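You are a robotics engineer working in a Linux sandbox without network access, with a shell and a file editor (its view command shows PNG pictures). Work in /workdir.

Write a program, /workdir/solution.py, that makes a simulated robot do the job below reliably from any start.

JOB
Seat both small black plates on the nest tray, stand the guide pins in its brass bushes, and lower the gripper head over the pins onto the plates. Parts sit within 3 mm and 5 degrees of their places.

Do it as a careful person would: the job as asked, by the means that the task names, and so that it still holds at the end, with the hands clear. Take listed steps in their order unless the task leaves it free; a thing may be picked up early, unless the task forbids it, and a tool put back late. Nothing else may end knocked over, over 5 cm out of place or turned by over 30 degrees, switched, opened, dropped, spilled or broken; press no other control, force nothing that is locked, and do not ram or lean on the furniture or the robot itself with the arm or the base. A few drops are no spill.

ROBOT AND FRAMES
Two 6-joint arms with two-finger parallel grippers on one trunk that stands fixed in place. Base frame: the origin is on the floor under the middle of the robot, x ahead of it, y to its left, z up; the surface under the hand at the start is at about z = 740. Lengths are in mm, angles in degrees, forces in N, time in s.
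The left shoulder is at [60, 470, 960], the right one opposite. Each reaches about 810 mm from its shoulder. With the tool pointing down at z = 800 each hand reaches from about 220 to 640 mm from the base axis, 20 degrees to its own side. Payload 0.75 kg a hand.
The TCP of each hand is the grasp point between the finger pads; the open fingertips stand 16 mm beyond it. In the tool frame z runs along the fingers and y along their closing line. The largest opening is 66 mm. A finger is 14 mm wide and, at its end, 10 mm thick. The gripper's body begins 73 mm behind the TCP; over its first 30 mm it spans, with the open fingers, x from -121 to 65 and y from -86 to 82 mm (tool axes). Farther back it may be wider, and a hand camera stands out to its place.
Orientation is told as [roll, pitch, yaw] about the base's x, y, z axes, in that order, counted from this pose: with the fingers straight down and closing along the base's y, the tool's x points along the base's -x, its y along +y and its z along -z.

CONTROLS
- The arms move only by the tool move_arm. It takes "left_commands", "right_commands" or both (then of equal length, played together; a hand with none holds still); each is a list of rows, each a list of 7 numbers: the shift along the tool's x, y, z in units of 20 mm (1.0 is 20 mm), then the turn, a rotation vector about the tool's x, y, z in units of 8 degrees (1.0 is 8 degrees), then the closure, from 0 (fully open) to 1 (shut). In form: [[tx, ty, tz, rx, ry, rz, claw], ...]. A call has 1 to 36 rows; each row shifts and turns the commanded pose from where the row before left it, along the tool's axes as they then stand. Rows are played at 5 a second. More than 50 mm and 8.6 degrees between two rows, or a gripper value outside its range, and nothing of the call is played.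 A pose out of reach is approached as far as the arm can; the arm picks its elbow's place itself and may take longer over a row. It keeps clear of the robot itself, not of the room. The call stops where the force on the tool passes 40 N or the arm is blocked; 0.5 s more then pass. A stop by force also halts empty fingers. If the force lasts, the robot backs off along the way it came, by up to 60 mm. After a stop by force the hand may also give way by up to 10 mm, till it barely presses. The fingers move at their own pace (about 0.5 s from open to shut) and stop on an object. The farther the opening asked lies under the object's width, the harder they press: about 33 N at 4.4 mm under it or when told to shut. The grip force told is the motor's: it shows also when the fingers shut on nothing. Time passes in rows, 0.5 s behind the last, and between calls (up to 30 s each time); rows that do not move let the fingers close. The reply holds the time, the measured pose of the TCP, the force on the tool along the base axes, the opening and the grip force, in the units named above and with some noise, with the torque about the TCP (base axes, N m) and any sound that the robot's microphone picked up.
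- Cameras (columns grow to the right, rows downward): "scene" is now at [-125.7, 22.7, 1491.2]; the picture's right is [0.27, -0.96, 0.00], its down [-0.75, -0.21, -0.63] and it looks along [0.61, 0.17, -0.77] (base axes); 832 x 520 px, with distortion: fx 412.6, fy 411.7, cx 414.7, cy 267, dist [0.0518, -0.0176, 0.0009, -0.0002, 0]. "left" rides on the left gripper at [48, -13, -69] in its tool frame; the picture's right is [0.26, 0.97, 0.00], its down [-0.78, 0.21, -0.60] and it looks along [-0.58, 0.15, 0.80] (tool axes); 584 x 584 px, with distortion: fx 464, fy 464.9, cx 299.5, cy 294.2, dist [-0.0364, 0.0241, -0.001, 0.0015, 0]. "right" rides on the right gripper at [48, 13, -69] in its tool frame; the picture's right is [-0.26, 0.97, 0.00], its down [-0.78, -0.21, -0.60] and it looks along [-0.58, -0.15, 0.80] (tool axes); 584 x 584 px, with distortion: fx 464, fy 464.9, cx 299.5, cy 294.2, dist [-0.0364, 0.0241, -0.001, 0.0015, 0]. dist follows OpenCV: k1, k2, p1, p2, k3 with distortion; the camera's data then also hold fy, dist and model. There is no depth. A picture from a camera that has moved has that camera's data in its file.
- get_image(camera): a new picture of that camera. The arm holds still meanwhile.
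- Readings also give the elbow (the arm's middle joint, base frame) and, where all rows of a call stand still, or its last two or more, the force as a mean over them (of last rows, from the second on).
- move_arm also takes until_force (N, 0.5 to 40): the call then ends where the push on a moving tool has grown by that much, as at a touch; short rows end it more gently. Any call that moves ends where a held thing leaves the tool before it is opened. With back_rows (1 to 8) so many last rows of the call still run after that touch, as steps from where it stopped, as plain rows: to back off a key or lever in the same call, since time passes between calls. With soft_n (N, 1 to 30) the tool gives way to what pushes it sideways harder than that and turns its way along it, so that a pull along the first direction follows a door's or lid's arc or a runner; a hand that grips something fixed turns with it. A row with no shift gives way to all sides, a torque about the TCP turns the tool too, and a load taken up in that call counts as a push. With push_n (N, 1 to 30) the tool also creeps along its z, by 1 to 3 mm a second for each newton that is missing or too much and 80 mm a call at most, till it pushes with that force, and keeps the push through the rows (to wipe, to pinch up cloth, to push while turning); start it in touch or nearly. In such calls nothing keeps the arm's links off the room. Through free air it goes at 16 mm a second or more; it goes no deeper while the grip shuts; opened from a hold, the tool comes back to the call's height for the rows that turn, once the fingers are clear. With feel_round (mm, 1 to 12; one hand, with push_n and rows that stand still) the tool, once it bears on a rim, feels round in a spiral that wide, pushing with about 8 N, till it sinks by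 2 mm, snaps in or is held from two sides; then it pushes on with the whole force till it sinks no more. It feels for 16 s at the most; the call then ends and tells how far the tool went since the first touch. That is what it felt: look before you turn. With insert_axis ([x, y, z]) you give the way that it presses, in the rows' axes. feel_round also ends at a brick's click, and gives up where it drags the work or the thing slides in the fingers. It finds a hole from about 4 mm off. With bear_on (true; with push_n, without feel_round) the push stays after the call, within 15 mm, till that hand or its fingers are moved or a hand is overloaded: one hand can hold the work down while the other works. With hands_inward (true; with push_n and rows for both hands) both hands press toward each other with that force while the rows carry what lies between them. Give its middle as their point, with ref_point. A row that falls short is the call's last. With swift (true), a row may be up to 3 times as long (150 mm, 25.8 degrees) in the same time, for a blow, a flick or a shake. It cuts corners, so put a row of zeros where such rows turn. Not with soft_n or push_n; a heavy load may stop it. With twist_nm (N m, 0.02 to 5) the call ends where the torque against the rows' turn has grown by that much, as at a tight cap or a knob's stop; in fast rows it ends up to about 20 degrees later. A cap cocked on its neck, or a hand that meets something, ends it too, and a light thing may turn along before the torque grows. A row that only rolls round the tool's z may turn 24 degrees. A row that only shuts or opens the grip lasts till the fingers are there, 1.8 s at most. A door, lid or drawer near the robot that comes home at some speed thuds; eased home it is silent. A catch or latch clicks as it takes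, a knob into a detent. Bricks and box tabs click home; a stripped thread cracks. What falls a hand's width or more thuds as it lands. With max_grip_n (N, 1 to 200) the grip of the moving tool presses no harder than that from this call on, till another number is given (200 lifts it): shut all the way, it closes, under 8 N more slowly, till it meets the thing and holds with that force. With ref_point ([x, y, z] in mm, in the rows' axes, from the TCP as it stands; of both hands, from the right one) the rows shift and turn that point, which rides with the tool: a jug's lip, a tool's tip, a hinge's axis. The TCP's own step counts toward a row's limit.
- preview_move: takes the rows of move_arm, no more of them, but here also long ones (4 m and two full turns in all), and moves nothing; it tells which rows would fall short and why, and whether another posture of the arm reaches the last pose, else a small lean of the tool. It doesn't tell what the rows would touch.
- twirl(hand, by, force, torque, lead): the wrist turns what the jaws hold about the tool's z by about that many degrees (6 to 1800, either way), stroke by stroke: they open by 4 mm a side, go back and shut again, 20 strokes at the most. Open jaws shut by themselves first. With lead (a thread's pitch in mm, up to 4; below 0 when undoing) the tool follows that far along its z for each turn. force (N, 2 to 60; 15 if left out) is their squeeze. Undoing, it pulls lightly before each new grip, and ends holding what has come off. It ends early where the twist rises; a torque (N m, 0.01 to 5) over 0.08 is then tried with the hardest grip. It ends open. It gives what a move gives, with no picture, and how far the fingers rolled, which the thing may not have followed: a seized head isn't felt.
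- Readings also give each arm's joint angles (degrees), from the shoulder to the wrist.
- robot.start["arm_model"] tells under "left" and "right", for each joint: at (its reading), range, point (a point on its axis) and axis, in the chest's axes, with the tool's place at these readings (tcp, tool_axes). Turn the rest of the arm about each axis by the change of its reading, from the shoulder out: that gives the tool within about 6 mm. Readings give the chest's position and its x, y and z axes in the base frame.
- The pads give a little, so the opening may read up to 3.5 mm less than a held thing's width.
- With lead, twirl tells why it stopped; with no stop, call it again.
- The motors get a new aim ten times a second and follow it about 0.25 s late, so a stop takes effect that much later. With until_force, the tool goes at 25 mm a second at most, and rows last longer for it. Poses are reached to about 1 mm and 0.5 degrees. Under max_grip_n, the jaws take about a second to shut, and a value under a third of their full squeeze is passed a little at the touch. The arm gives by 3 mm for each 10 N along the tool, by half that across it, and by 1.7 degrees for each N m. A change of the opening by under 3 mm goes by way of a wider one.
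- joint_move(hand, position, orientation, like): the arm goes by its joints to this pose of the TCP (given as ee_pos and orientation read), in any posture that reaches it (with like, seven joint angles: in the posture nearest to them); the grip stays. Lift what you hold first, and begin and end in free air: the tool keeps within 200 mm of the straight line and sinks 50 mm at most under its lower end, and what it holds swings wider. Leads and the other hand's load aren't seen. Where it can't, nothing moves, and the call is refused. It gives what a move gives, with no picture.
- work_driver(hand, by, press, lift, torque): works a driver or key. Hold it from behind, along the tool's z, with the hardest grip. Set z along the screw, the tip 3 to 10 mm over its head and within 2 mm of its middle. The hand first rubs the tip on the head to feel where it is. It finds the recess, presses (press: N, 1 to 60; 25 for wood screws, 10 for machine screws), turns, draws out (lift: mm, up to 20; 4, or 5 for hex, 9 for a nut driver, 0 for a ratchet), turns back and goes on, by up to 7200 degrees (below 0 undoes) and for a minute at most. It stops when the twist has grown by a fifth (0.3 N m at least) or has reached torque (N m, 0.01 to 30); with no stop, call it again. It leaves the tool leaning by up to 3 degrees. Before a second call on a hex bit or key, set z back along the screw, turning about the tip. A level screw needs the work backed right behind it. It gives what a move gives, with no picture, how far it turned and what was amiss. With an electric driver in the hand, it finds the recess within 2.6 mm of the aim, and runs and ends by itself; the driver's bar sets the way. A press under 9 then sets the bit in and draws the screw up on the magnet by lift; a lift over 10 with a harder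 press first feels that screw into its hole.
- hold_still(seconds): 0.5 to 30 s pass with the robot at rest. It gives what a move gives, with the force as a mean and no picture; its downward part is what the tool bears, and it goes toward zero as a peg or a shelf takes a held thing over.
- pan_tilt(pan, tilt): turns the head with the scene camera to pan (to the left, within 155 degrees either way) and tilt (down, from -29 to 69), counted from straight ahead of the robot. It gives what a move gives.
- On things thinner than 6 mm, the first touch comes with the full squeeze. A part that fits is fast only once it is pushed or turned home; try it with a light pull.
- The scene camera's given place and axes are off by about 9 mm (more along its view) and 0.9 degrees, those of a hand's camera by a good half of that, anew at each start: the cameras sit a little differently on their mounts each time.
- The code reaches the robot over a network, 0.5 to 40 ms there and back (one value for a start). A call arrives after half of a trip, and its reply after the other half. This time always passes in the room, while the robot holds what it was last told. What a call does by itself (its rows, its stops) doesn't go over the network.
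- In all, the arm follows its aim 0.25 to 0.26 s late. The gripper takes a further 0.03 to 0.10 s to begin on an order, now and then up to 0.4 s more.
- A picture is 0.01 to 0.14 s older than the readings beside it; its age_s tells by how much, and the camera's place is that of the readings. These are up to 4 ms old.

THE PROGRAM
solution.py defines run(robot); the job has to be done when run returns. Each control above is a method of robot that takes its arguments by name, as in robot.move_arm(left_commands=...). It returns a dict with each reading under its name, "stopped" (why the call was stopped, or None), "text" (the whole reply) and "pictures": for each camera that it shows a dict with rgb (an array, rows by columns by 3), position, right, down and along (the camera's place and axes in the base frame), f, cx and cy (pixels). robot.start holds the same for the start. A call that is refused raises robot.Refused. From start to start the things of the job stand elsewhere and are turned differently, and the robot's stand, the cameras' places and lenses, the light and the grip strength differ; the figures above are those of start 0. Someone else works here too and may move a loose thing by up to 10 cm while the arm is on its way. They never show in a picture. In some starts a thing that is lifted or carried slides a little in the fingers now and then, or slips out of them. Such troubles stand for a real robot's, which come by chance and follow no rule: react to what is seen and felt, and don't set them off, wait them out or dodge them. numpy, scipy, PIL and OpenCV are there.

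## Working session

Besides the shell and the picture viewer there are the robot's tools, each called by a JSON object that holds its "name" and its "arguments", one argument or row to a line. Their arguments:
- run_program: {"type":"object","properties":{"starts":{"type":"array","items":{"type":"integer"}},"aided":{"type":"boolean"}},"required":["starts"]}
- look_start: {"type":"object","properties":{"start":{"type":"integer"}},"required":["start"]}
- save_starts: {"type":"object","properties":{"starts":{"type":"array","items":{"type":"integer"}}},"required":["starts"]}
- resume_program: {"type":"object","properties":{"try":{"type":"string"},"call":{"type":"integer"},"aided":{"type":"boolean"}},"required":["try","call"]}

Start 0 reads:
time_s: 0.0
left_ee_pos: [416.4, 299.5, 1037.5]
left_orientation: [0.4, 0.8, -0.1]
left_force: [-1.0, 0.1, -0.8]
left_ft_torque: [0.0, -0.01, 0.0]
left_gripper_width: 66.3
left_gripper_force: 0.0
left_joint angles: [25.8, 7.6, 0.0, 84.8, -0.1, 88.6, 25.6]
left_elbow: [150.2, 427.1, 1252.3]
right_ee_pos: [279.8, -68.6, 1074.8]
right_orientation: [-0.8, 0.4, 0.3]
right_force: [0.0, -0.2, 0.2]
right_ft_torque: [0.01, -0.02, 0.02]
right_gripper_width: 65.9
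right_gripper_force: 0.0
right_joint angles: [61.3, 21.9, 0.0, 56.9, 0.0, 102.2, 60.9]
right_elbow: [137.8, -327.8, 1215.3]
chest position: [0.7, 0.3, 959.9]
chest axes: [[1.0, 0.0, 0.0], [0.0, 1.0, 0.0], [0.0, 0.0, 1.0]]
head pan, tilt: [15.6, 50.8]
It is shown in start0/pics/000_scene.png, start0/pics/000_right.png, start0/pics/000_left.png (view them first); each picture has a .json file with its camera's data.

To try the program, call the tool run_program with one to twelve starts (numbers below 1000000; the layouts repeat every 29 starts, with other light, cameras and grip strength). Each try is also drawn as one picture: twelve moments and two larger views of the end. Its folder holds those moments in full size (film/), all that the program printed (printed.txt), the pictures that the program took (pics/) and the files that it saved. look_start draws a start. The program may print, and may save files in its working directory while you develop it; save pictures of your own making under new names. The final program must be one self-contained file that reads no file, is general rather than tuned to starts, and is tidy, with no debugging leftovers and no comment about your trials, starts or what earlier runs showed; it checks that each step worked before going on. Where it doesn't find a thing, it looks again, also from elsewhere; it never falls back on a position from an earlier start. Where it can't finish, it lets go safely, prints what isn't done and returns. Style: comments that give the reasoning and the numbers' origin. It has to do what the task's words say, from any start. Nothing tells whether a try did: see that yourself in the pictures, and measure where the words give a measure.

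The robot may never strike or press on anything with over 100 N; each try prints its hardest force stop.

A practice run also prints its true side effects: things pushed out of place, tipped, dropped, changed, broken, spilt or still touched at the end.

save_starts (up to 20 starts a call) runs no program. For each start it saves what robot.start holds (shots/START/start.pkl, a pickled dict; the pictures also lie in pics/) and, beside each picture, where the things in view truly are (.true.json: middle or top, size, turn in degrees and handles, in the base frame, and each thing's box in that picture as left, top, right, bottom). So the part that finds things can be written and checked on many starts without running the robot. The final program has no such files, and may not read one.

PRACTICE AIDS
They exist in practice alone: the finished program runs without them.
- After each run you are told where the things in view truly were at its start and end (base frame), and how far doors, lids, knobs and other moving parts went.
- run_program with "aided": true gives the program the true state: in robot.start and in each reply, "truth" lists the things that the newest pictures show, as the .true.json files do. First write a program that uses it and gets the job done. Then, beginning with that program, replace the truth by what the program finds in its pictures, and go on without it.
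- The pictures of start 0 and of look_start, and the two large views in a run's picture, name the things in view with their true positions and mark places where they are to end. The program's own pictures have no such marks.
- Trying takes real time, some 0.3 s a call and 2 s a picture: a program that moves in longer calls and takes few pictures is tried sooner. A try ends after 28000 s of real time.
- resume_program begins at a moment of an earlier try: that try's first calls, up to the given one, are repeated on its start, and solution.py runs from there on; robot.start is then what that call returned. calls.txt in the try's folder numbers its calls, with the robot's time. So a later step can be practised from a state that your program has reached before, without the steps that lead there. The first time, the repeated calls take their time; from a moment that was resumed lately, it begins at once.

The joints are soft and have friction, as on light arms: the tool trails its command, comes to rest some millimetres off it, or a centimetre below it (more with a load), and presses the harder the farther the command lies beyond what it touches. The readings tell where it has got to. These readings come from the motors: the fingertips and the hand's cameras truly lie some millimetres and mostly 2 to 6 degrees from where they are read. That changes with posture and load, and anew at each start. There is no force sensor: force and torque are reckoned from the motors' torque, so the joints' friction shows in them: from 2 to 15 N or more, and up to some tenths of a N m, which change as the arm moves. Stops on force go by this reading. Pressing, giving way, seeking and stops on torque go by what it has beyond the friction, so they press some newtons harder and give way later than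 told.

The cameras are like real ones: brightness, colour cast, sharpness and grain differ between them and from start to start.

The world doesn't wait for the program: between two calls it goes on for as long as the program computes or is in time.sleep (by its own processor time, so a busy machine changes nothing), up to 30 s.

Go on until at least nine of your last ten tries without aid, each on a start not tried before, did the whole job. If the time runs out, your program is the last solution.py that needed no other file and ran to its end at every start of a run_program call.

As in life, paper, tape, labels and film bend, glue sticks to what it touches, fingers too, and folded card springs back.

```bash
cd /workdir; ls -laR . | head -50; cat start0/pics/*.json; nproc; free -g; python3 -V
```

```text
.:
total 16
drwxr-xr-x  4 agent agent 4096 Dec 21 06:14 .
drwxr-xr-x 22 root  root  4096 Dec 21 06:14 ..
drwxr-xr-x  2 agent agent 4096 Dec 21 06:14 pics
drwxr-xr-x  3 agent agent 4096 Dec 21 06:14 start0

./pics:
total 8
drwxr-xr-x 2 agent agent 4096 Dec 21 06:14 .
drwxr-xr-x 4 agent agent 4096 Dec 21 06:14 ..

./start0:
total 12
drwxr-xr-x 3 agent agent 4096 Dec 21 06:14 .
drwxr-xr-x 4 agent agent 4096 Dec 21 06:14 ..
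drwxr-xr-x 2 agent agent 4096 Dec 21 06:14 pics

./start0/pics:
total 1332
drwxr-xr-x 2 agent agent   4096 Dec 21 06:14 .
drwxr-xr-x 3 agent agent   4096 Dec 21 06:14 ..
-rw-r--r-- 1 agent agent    272 Jan  1  1970 000_left.json
-rw-r--r-- 1 agent agent 409107 Jan  1  1970 000_left.png
-rw-r--r-- 1 agent agent    276 Jan  1  1970 000_right.json
-rw-r--r-- 1 agent agent 374193 Jan  1  1970 000_right.png
-rw-r--r-- 1 agent agent    275 Jan  1  1970 000_scene.json
-rw-r--r-- 1 agent agent 556182 Jan  1  1970 000_scene.png
{"position": [368.6, 286.4, 1108.2], "right": [-0.253, 0.9674, 0.0114], "down": [0.7844, 0.1983, 0.5876], "along": [0.5662, 0.1575, -0.809], "f": 464.0, "cx": 299.5, "cy": 294.2, "fy": 464.9, "dist": [-0.0364, 0.0241, -0.001, 0.0015, 0], "model": "radial", "age_s": 0.041}{"position": [232.4, -55.7, 1144.9], "right": [0.2507, 0.9679, -0.0175], "down": [0.7807, -0.1915, 0.5948], "along": [0.5725, -0.1628, -0.8036], "f": 464.0, "cx": 299.5, "cy": 294.2, "fy": 464.9, "dist": [-0.0364, 0.0241, -0.001, 0.0015, 0], "model": "radial", "age_s": 0.015}{"position": [-125.7, 22.7, 1491.2], "right": [0.2684, -0.9633, 0.0], "down": [-0.7461, -0.2079, -0.6325], "along": [0.6093, 0.1698, -0.7746], "f": 412.6, "cx": 414.7, "cy": 267.0, "fy": 411.7, "dist": [0.0518, -0.0176, 0.0009, -0.0002, 0], "model": "radial", "age_s": 0.045}2
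               total        used        free      shared  buff/cache   available
Mem:               3           0           3           0           0           3
Swap:              0           0           0
Python 3.13.15
```

View /workdir/start0/pics/000_scene.png

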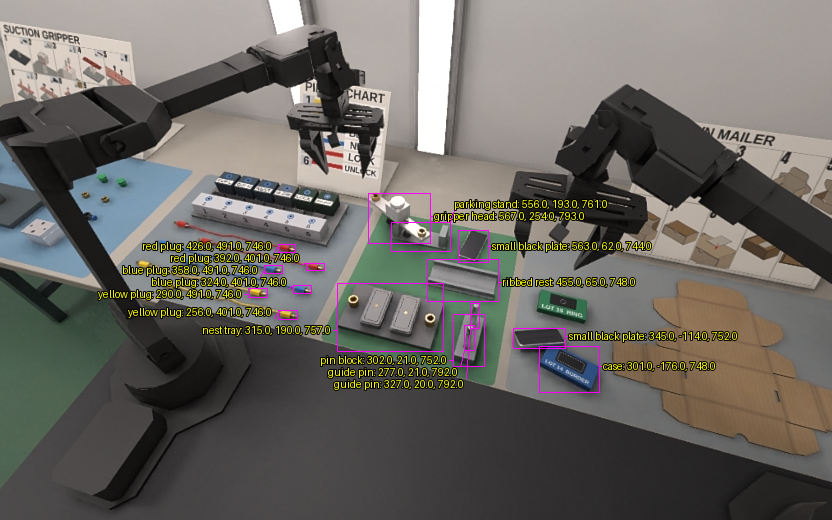

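View /workdir/start0/pics/000_right.png

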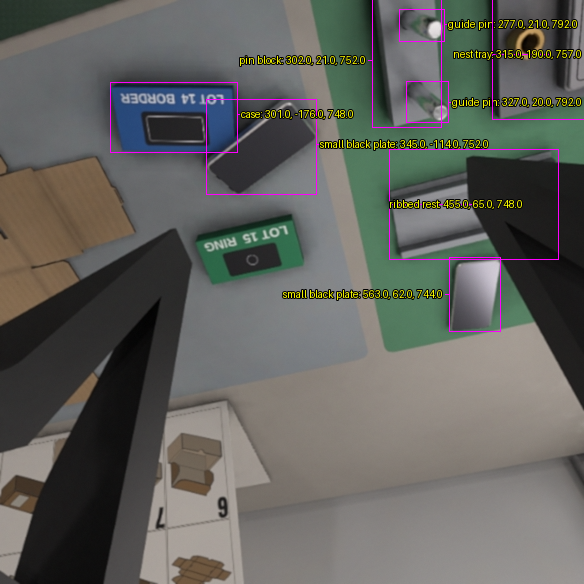

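View /workdir/start0/pics/000_left.png

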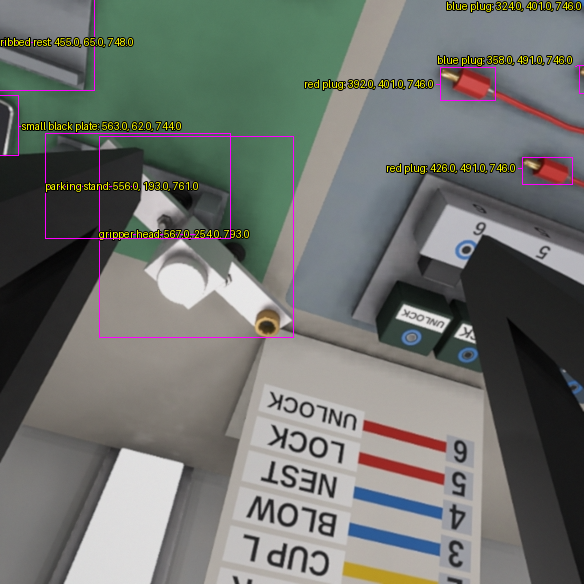

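{"name": "save_starts", "arguments": {
  "starts": [0,1,2,3,4,5,6,7,8,9,10,11,12,13,14,15,16,17,18,19]
}}

```text
shots/0: start.pkl, pics/000_scene.true.json, pics/000_right.true.json, pics/000_left.true.json
shots/1: start.pkl, pics/000_scene.true.json, pics/000_right.true.json, pics/000_left.true.json
shots/2: start.pkl, pics/000_scene.true.json, pics/000_right.true.json, pics/000_left.true.json
shots/3: start.pkl, pics/000_scene.true.json, pics/000_right.true.json, pics/000_left.true.json
shots/4: start.pkl, pics/000_scene.true.json, pics/000_right.true.json, pics/000_left.true.json
shots/5: start.pkl, pics/000_scene.true.json, pics/000_right.true.json, pics/000_left.true.json
shots/6: start.pkl, pics/000_scene.true.json, pics/000_right.true.json, pics/000_left.true.json
shots/7: start.pkl, pics/000_scene.true.json, pics/000_right.true.json, pics/000_left.true.json
shots/8: start.pkl, pics/000_scene.true.json, pics/000_right.true.json, pics/000_left.true.json
shots/9: start.pkl, pics/000_scene.true.json, pics/000_right.true.json, pics/000_left.true.json
shots/10: start.pkl, pics/000_scene.true.json, pics/000_right.true.json, pics/000_left.true.json
shots/11: start.pkl, pics/000_scene.true.json, pics/000_right.true.json, pics/000_left.true.json
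shots/12: start.pkl, pics/000_scene.true.json, pics/000_right.true.json, pics/000_left.true.json
shots/13: start.pkl, pics/000_scene.true.json, pics/000_right.true.json, pics/000_left.true.json
shots/14: start.pkl, pics/000_scene.true.json, pics/000_right.true.json, pics/000_left.true.json
shots/15: start.pkl, pics/000_scene.true.json, pics/000_right.true.json, pics/000_left.true.json
shots/16: start.pkl, pics/000_scene.true.json, pics/000_right.true.json, pics/000_left.true.json
shots/17: start.pkl, pics/000_scene.true.json, pics/000_right.true.json, pics/000_left.true.json
shots/18: start.pkl, pics/000_scene.true.json, pics/000_right.true.json, pics/000_left.true.json
shots/19: start.pkl, pics/000_scene.true.json, pics/000_right.true.json, pics/000_left.true.json
```

```bash
cd /workdir; ls -R shots | head -40; cat shots/0/pics/*scene*.true.json; pip list 2>/dev/null
```

```text
shots:
0
1
10
11
12
13
14
15
16
17
18
19
2
3
4
5
6
7
8
9

shots/0:
pics
start.pkl

shots/0/pics:
000_left.json
000_left.png
000_left.true.json
000_right.json
000_right.png
000_right.true.json
000_scene.json
000_scene.png
000_scene.true.json

shots/1:
pics
start.pkl
{"time_s": 0.0, "things": [{"name": "small black plate", "centre": [563.0, 62.0, 744.0], "size": [46.0, 92.0, 8.0], "yaw": -99.0, "tilt": 0, "foot_top_z": [740.0, 748.0], "box": [458, 230, 488, 262]}, {"name": "guide pin", "centre": [277.0, 21.0, 792.0], "size": [12.0, 12.0, 94.0], "yaw": -91.0, "tilt": 0, "foot_top_z": [745.0, 839.0], "box": [464, 325, 474, 350]}, {"name": "small black plate", "centre": [345.0, -114.0, 752.0], "size": [46.0, 92.0, 8.0], "yaw": -159.0, "tilt": 22, "foot_top_z": [740.0, 764.0], "box": [513, 328, 565, 348]}, {"name": "guide pin", "centre": [327.0, 20.0, 792.0], "size": [12.0, 12.0, 94.0], "yaw": -91.0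, "tilt": 0, "foot_top_z": [745.0, 839.0], "box": [470, 303, 479, 328]}, {"name": "gripper head", "centre": [567.0, 254.0, 793.0], "size": [196.0, 40.0, 91.0], "yaw": 59.0, "tilt": 0, "foot_top_z": [748.0, 839.0], "box": [368, 193, 430, 243]}, {"name": "red plug", "centre": [392.0, 401.0, 746.0], "size": [13.0, 15.0, 41.0], "yaw": -90.0, "tilt": 90, "foot_top_z": [740.0, 753.0], "box": [306, 263, 324, 270]}, {"name": "nest tray", "centre": [315.0, 190.0, 757.0], "size": [200.0, 115.0, 34.0], "yaw": -90.0, "tilt": 0, "foot_top_z": [740.0, 774.0], "box": [337, 283, 443, 351]}, {"name": "blue plug", "centre": [324.0, 401.0, 746.0], "size": [13.0, 15.0, 41.0], "yaw": -90.0, "tilt": 90, "foot_top_z": [740.0, 753.0], "box": [293, 285, 311, 293]}, {"name": "parking stand", "centre": [556.0, 193.0, 761.0], "size": [140.0, 48.0, 42.0], "yaw": -90.0, "tilt": 0, "foot_top_z": [740.0, 782.0], "box": [391, 222, 450, 251]}, {"name": "pin block", "centre": [302.0, 21.0, 752.0], "size": [40.0, 100.0, 25.0], "yaw": -91.0, "tilt": 0, "foot_top_z": [740.0, 765.0], "box": [453, 314, 484, 366]}, {"name": "case", "centre": [301.0, -176.0, 748.0], "size": [98.0, 52.0, 16.0], "yaw": -106.0, "tilt": 0, "foot_top_z": [740.0, 756.0], "box": [539, 346, 599, 392]}, {"name": "yellow plug", "centre": [256.0, 401.0, 746.0], "size": [13.0, 15.0, 41.0], "yaw": -90.0, "tilt": 90, "foot_top_z": [740.0, 753.0], "box": [278, 310, 297, 319]}, {"name": "red plug", "centre": [426.0, 491.0, 746.0], "size": [13.0, 15.0, 41.0], "yaw": -90.0, "tilt": 90, "foot_top_z": [740.0, 753.0], "box": [278, 244, 295, 252]}, {"name": "blue plug", "centre": [358.0, 491.0, 746.0], "size": [13.0, 15.0, 41.0], "yaw": -90.0, "tilt": 90, "foot_top_z": [740.0, 753.0], "box": [264, 265, 282, 273]}, {"name": "yellow plug", "centre": [290.0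, 491.0, 746.0], "size": [13.0, 15.0, 41.0], "yaw": -90.0, "tilt": 90, "foot_top_z": [740.0, 753.0], "box": [248, 288, 267, 297]}, {"name": "ribbed rest", "centre": [455.0, 65.0, 748.0], "size": [150.0, 75.0, 16.0], "yaw": -90.0, "tilt": 0, "foot_top_z": [740.0, 756.0], "box": [427, 259, 498, 301]}]}
```

{"name": "save_starts", "arguments": {
  "starts": [20,21,22,23,24,25,26,27,28,29,30,31,32,33,34,35,36,37,38,39]
}}

```text
shots/20: start.pkl, pics/000_scene.true.json, pics/000_right.true.json, pics/000_left.true.json
shots/21: start.pkl, pics/000_scene.true.json, pics/000_right.true.json, pics/000_left.true.json
shots/22: start.pkl, pics/000_scene.true.json, pics/000_right.true.json, pics/000_left.true.json
shots/23: start.pkl, pics/000_scene.true.json, pics/000_right.true.json, pics/000_left.true.json
shots/24: start.pkl, pics/000_scene.true.json, pics/000_right.true.json, pics/000_left.true.json
shots/25: start.pkl, pics/000_scene.true.json, pics/000_right.true.json, pics/000_left.true.json
shots/26: start.pkl, pics/000_scene.true.json, pics/000_right.true.json, pics/000_left.true.json
shots/27: start.pkl, pics/000_scene.true.json, pics/000_right.true.json, pics/000_left.true.json
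shots/28: start.pkl, pics/000_scene.true.json, pics/000_right.true.json, pics/000_left.true.json
shots/29: start.pkl, pics/000_scene.true.json, pics/000_right.true.json, pics/000_left.true.json
shots/30: start.pkl, pics/000_scene.true.json, pics/000_right.true.json, pics/000_left.true.json
shots/31: start.pkl, pics/000_scene.true.json, pics/000_right.true.json, pics/000_left.true.json
shots/32: start.pkl, pics/000_scene.true.json, pics/000_right.true.json, pics/000_left.true.json
shots/33: start.pkl, pics/000_scene.true.json, pics/000_right.true.json, pics/000_left.true.json
shots/34: start.pkl, pics/000_scene.true.json, pics/000_right.true.json, pics/000_left.true.json
shots/35: start.pkl, pics/000_scene.true.json, pics/000_right.true.json, pics/000_left.true.json
shots/36: start.pkl, pics/000_scene.true.json, pics/000_right.true.json, pics/000_left.true.json
shots/37: start.pkl, pics/000_scene.true.json, pics/000_right.true.json, pics/000_left.true.json
shots/38: start.pkl, pics/000_scene.true.json, pics/000_right.true.json, pics/000_left.true.json
shots/39: start.pkl, pics/000_scene.true.json, pics/000_right.true.json, pics/000_left.true.json
```

```bash
cd /workdir; cat > show.py <<'E'
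import json,sys,pickle,glob
for s in range(40):
    d={}
    for f in glob.glob(f'shots/{s}/pics/*.true.json'):
        for t in json.load(open(f))['things']:
            d[(t['name'],tuple(t['centre']))]=t
    st=pickle.load(open(f'shots/{s}/start.pkl','rb'))
    print('---',s, st['left_ee_pos'],st['right_ee_pos'], st.get('head pan, tilt'))
    for k in sorted(d):
        t=d[k]
        if 'plug' in k[0]: continue
        print('  ',t['name'],t['centre'],t['size'],t['yaw'],t['tilt'],t['foot_top_z'],{a:b for a,b in t.items() if a not in('name','centre','size','yaw','tilt','foot_top_z','box')})
E
python3 show.py | head -190; python3 -c "
import pickle
s=pickle.load(open('shots/0/start.pkl','rb'))
for k,v in s.items():
    if k!='pictures': print(k,v)
print({k:{a:b for a,b in v.items() if a!='rgb'} for k,v in s['pictures'].items()})
"; python3 -c "import cv2,scipy,numpy,PIL;print(cv2.__version__,scipy.__version__,numpy.__version__,PIL.__version__)"; python3 -c "import matplotlib"; python3 -c "import mujoco"; python3 -c "import numba"; which gcc cc
```

```text
--- 0 [416.4, 299.5, 1037.5] [279.8, -68.6, 1074.8] [15.6, 50.8]
   case [301.0, -176.0, 748.0] [98.0, 52.0, 16.0] -106.0 0 [740.0, 756.0] {}
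   gripper head [567.0, 254.0, 793.0] [196.0, 40.0, 91.0] 59.0 0 [748.0, 839.0] {}
   guide pin [277.0, 21.0, 792.0] [12.0, 12.0, 94.0] -91.0 0 [745.0, 839.0] {}
   guide pin [327.0, 20.0, 792.0] [12.0, 12.0, 94.0] -91.0 0 [745.0, 839.0] {}
   nest tray [315.0, 190.0, 757.0] [200.0, 115.0, 34.0] -90.0 0 [740.0, 774.0] {}
   parking stand [556.0, 193.0, 761.0] [140.0, 48.0, 42.0] -90.0 0 [740.0, 782.0] {}
   pin block [302.0, 21.0, 752.0] [40.0, 100.0, 25.0] -91.0 0 [740.0, 765.0] {}
   ribbed rest [455.0, 65.0, 748.0] [150.0, 75.0, 16.0] -90.0 0 [740.0, 756.0] {}
   small black plate [345.0, -114.0, 752.0] [46.0, 92.0, 8.0] -159.0 22 [740.0, 764.0] {}
   small black plate [563.0, 62.0, 744.0] [46.0, 92.0, 8.0] -99.0 0 [740.0, 748.0] {}
--- 1 [387.7, 246.2, 983.8] [277.2, -75.1, 1053.1] [-0.7, 45.9]
   case [320.0, -205.0, 748.0] [98.0, 52.0, 16.0] -87.0 0 [740.0, 756.0] {}
   gripper head [615.0, 158.0, 793.0] [196.0, 40.0, 91.0] -90.0 0 [748.0, 839.0] {}
   guide pin [285.0, -30.0, 792.0] [12.0, 12.0, 94.0] -71.0 0 [745.0, 839.0] {}
   guide pin [333.0, -14.0, 792.0] [12.0, 12.0, 94.0] -71.0 0 [745.0, 839.0] {}
   nest tray [315.0, 140.0, 757.0] [200.0, 115.0, 34.0] -90.0 0 [740.0, 774.0] {}
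   parking stand [589.0, 102.0, 761.0] [140.0, 48.0, 42.0] -99.0 0 [740.0, 782.0] {}
   pin block [309.0, -22.0, 752.0] [40.0, 100.0, 25.0] -71.0 0 [740.0, 765.0] {}
   ribbed rest [467.0, -36.0, 748.0] [150.0, 75.0, 16.0] -80.0 0 [740.0, 756.0] {}
   small black plate [440.0, 177.0, 744.0] [46.0, 92.0, 8.0] -21.0 0 [740.0, 748.0] {}
   small black plate [499.0, -63.0, 758.0] [46.0, 92.0, 8.0] -162.0 2 [752.0, 764.0] {}
--- 2 [430.9, 366.3, 1058.8] [284.8, -41.1, 1040.4] [23.8, 46.9]
stopped None
text time_s: 0.0
left_ee_pos: [416.4, 299.5, 1037.5]
left_orientation: [0.4, 0.8, -0.1]
left_force: [-1.0, 0.1, -0.8]
left_ft_torque: [0.0, -0.01, 0.0]
left_gripper_width: 66.3
left_gripper_force: 0.0
left_joint angles: [25.8, 7.6, 0.0, 84.8, -0.1, 88.6, 25.6]
left_elbow: [150.2, 427.1, 1252.3]
right_ee_pos: [279.8, -68.6, 1074.8]
right_orientation: [-0.8, 0.4, 0.3]
right_force: [0.0, -0.2, 0.2]
right_ft_torque: [0.01, -0.02, 0.02]
right_gripper_width: 65.9
right_gripper_force: 0.0
right_joint angles: [61.3, 21.9, 0.0, 56.9, 0.0, 102.2, 60.9]
right_elbow: [137.8, -327.8, 1215.3]
chest position: [0.7, 0.3, 959.9]
chest axes: [[1.0, 0.0, 0.0], [0.0, 1.0, 0.0], [0.0, 0.0, 1.0]]
head pan, tilt: [15.6, 50.8]
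time_s 0.0
left_ee_pos [416.4, 299.5, 1037.5]
left_orientation [0.4, 0.8, -0.1]
left_force [-1.0, 0.1, -0.8]
left_ft_torque [0.0, -0.01, 0.0]
left_gripper_width 66.3
left_gripper_force 0.0
left_joint angles [25.8, 7.6, 0.0, 84.8, -0.1, 88.6, 25.6]
left_elbow [150.2, 427.1, 1252.3]
right_ee_pos [279.8, -68.6, 1074.8]
right_orientation [-0.8, 0.4, 0.3]
right_force [0.0, -0.2, 0.2]
right_ft_torque [0.01, -0.02, 0.02]
right_gripper_width 65.9
right_gripper_force 0.0
right_joint angles [61.3, 21.9, 0.0, 56.9, 0.0, 102.2, 60.9]
right_elbow [137.8, -327.8, 1215.3]
chest position [0.7, 0.3, 959.9]
chest axes [[1.0, 0.0, 0.0], [0.0, 1.0, 0.0], [0.0, 0.0, 1.0]]
head pan, tilt [15.6, 50.8]
{'scene': {'position': array([-125.7,   22.7, 1491.2]), 'right': array([ 0.2684, -0.9633,  0.    ]), 'down': array([-0.7461, -0.2079, -0.6325]), 'along': array([ 0.6093,  0.1698, -0.7746]), 'f': 412.6, 'cx': 414.7, 'cy': 267.0, 'fy': 411.7, 'dist': array([ 0.0518, -0.0176,  0.0009, -0.0002,  0.    ]), 'model': 'radial', 'age_s': 0.045}, 'right': {'position': array([ 232.4,  -55.7, 1144.9]), 'right': array([ 0.2507,  0.9679, -0.0175]), 'down': array([ 0.7807, -0.1915,  0.5948]), 'along': array([ 0.5725, -0.1628, -0.8036]), 'f': 464.0, 'cx': 299.5, 'cy': 294.2, 'fy': 464.9, 'dist': array([-0.0364,  0.0241, -0.001 ,  0.0015,  0.    ]), 'model': 'radial', 'age_s': 0.015}, 'left': {'position': array([ 368.6,  286.4, 1108.2]), 'right': array([-0.253 ,  0.9674,  0.0114]), 'down': array([0.7844, 0.1983, 0.5876]), 'along': array([ 0.5662,  0.1575, -0.809 ]), 'f': 464.0, 'cx': 299.5, 'cy': 294.2, 'fy': 464.9, 'dist': array([-0.0364,  0.0241, -0.001 ,  0.0015,  0.    ]), 'model': 'radial', 'age_s': 0.041}}
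4.12.0 1.16.1 2.3.5 12.3.0Traceback (most recent call last):
  File "/workdir/show.py", line 12, in <module>
    print('  ',t['name'],t['centre'],t['size'],t['yaw'],t['tilt'],t['foot_top_z'],{a:b for a,b in t.items() if a not in('name','centre','size','yaw','tilt','foot_top_z','box')})
                                     ~^^^^^^^^
KeyError: 'size'
Traceback (most recent call last):
  File "<string>", line 1, in <module>
    import matplotlib
ModuleNotFoundError: No module named 'matplotlib'
Traceback (most recent call last):
  File "<string>", line 1, in <module>
    import numba
ModuleNotFoundError: No module named 'numba'
which: no gcc in (/usr/local/sbin:/usr/local/bin:/usr/sbin:/usr/bin:/sbin:/bin)
which: no cc in (/usr/local/sbin:/usr/local/bin:/usr/sbin:/usr/bin:/sbin:/bin)
```

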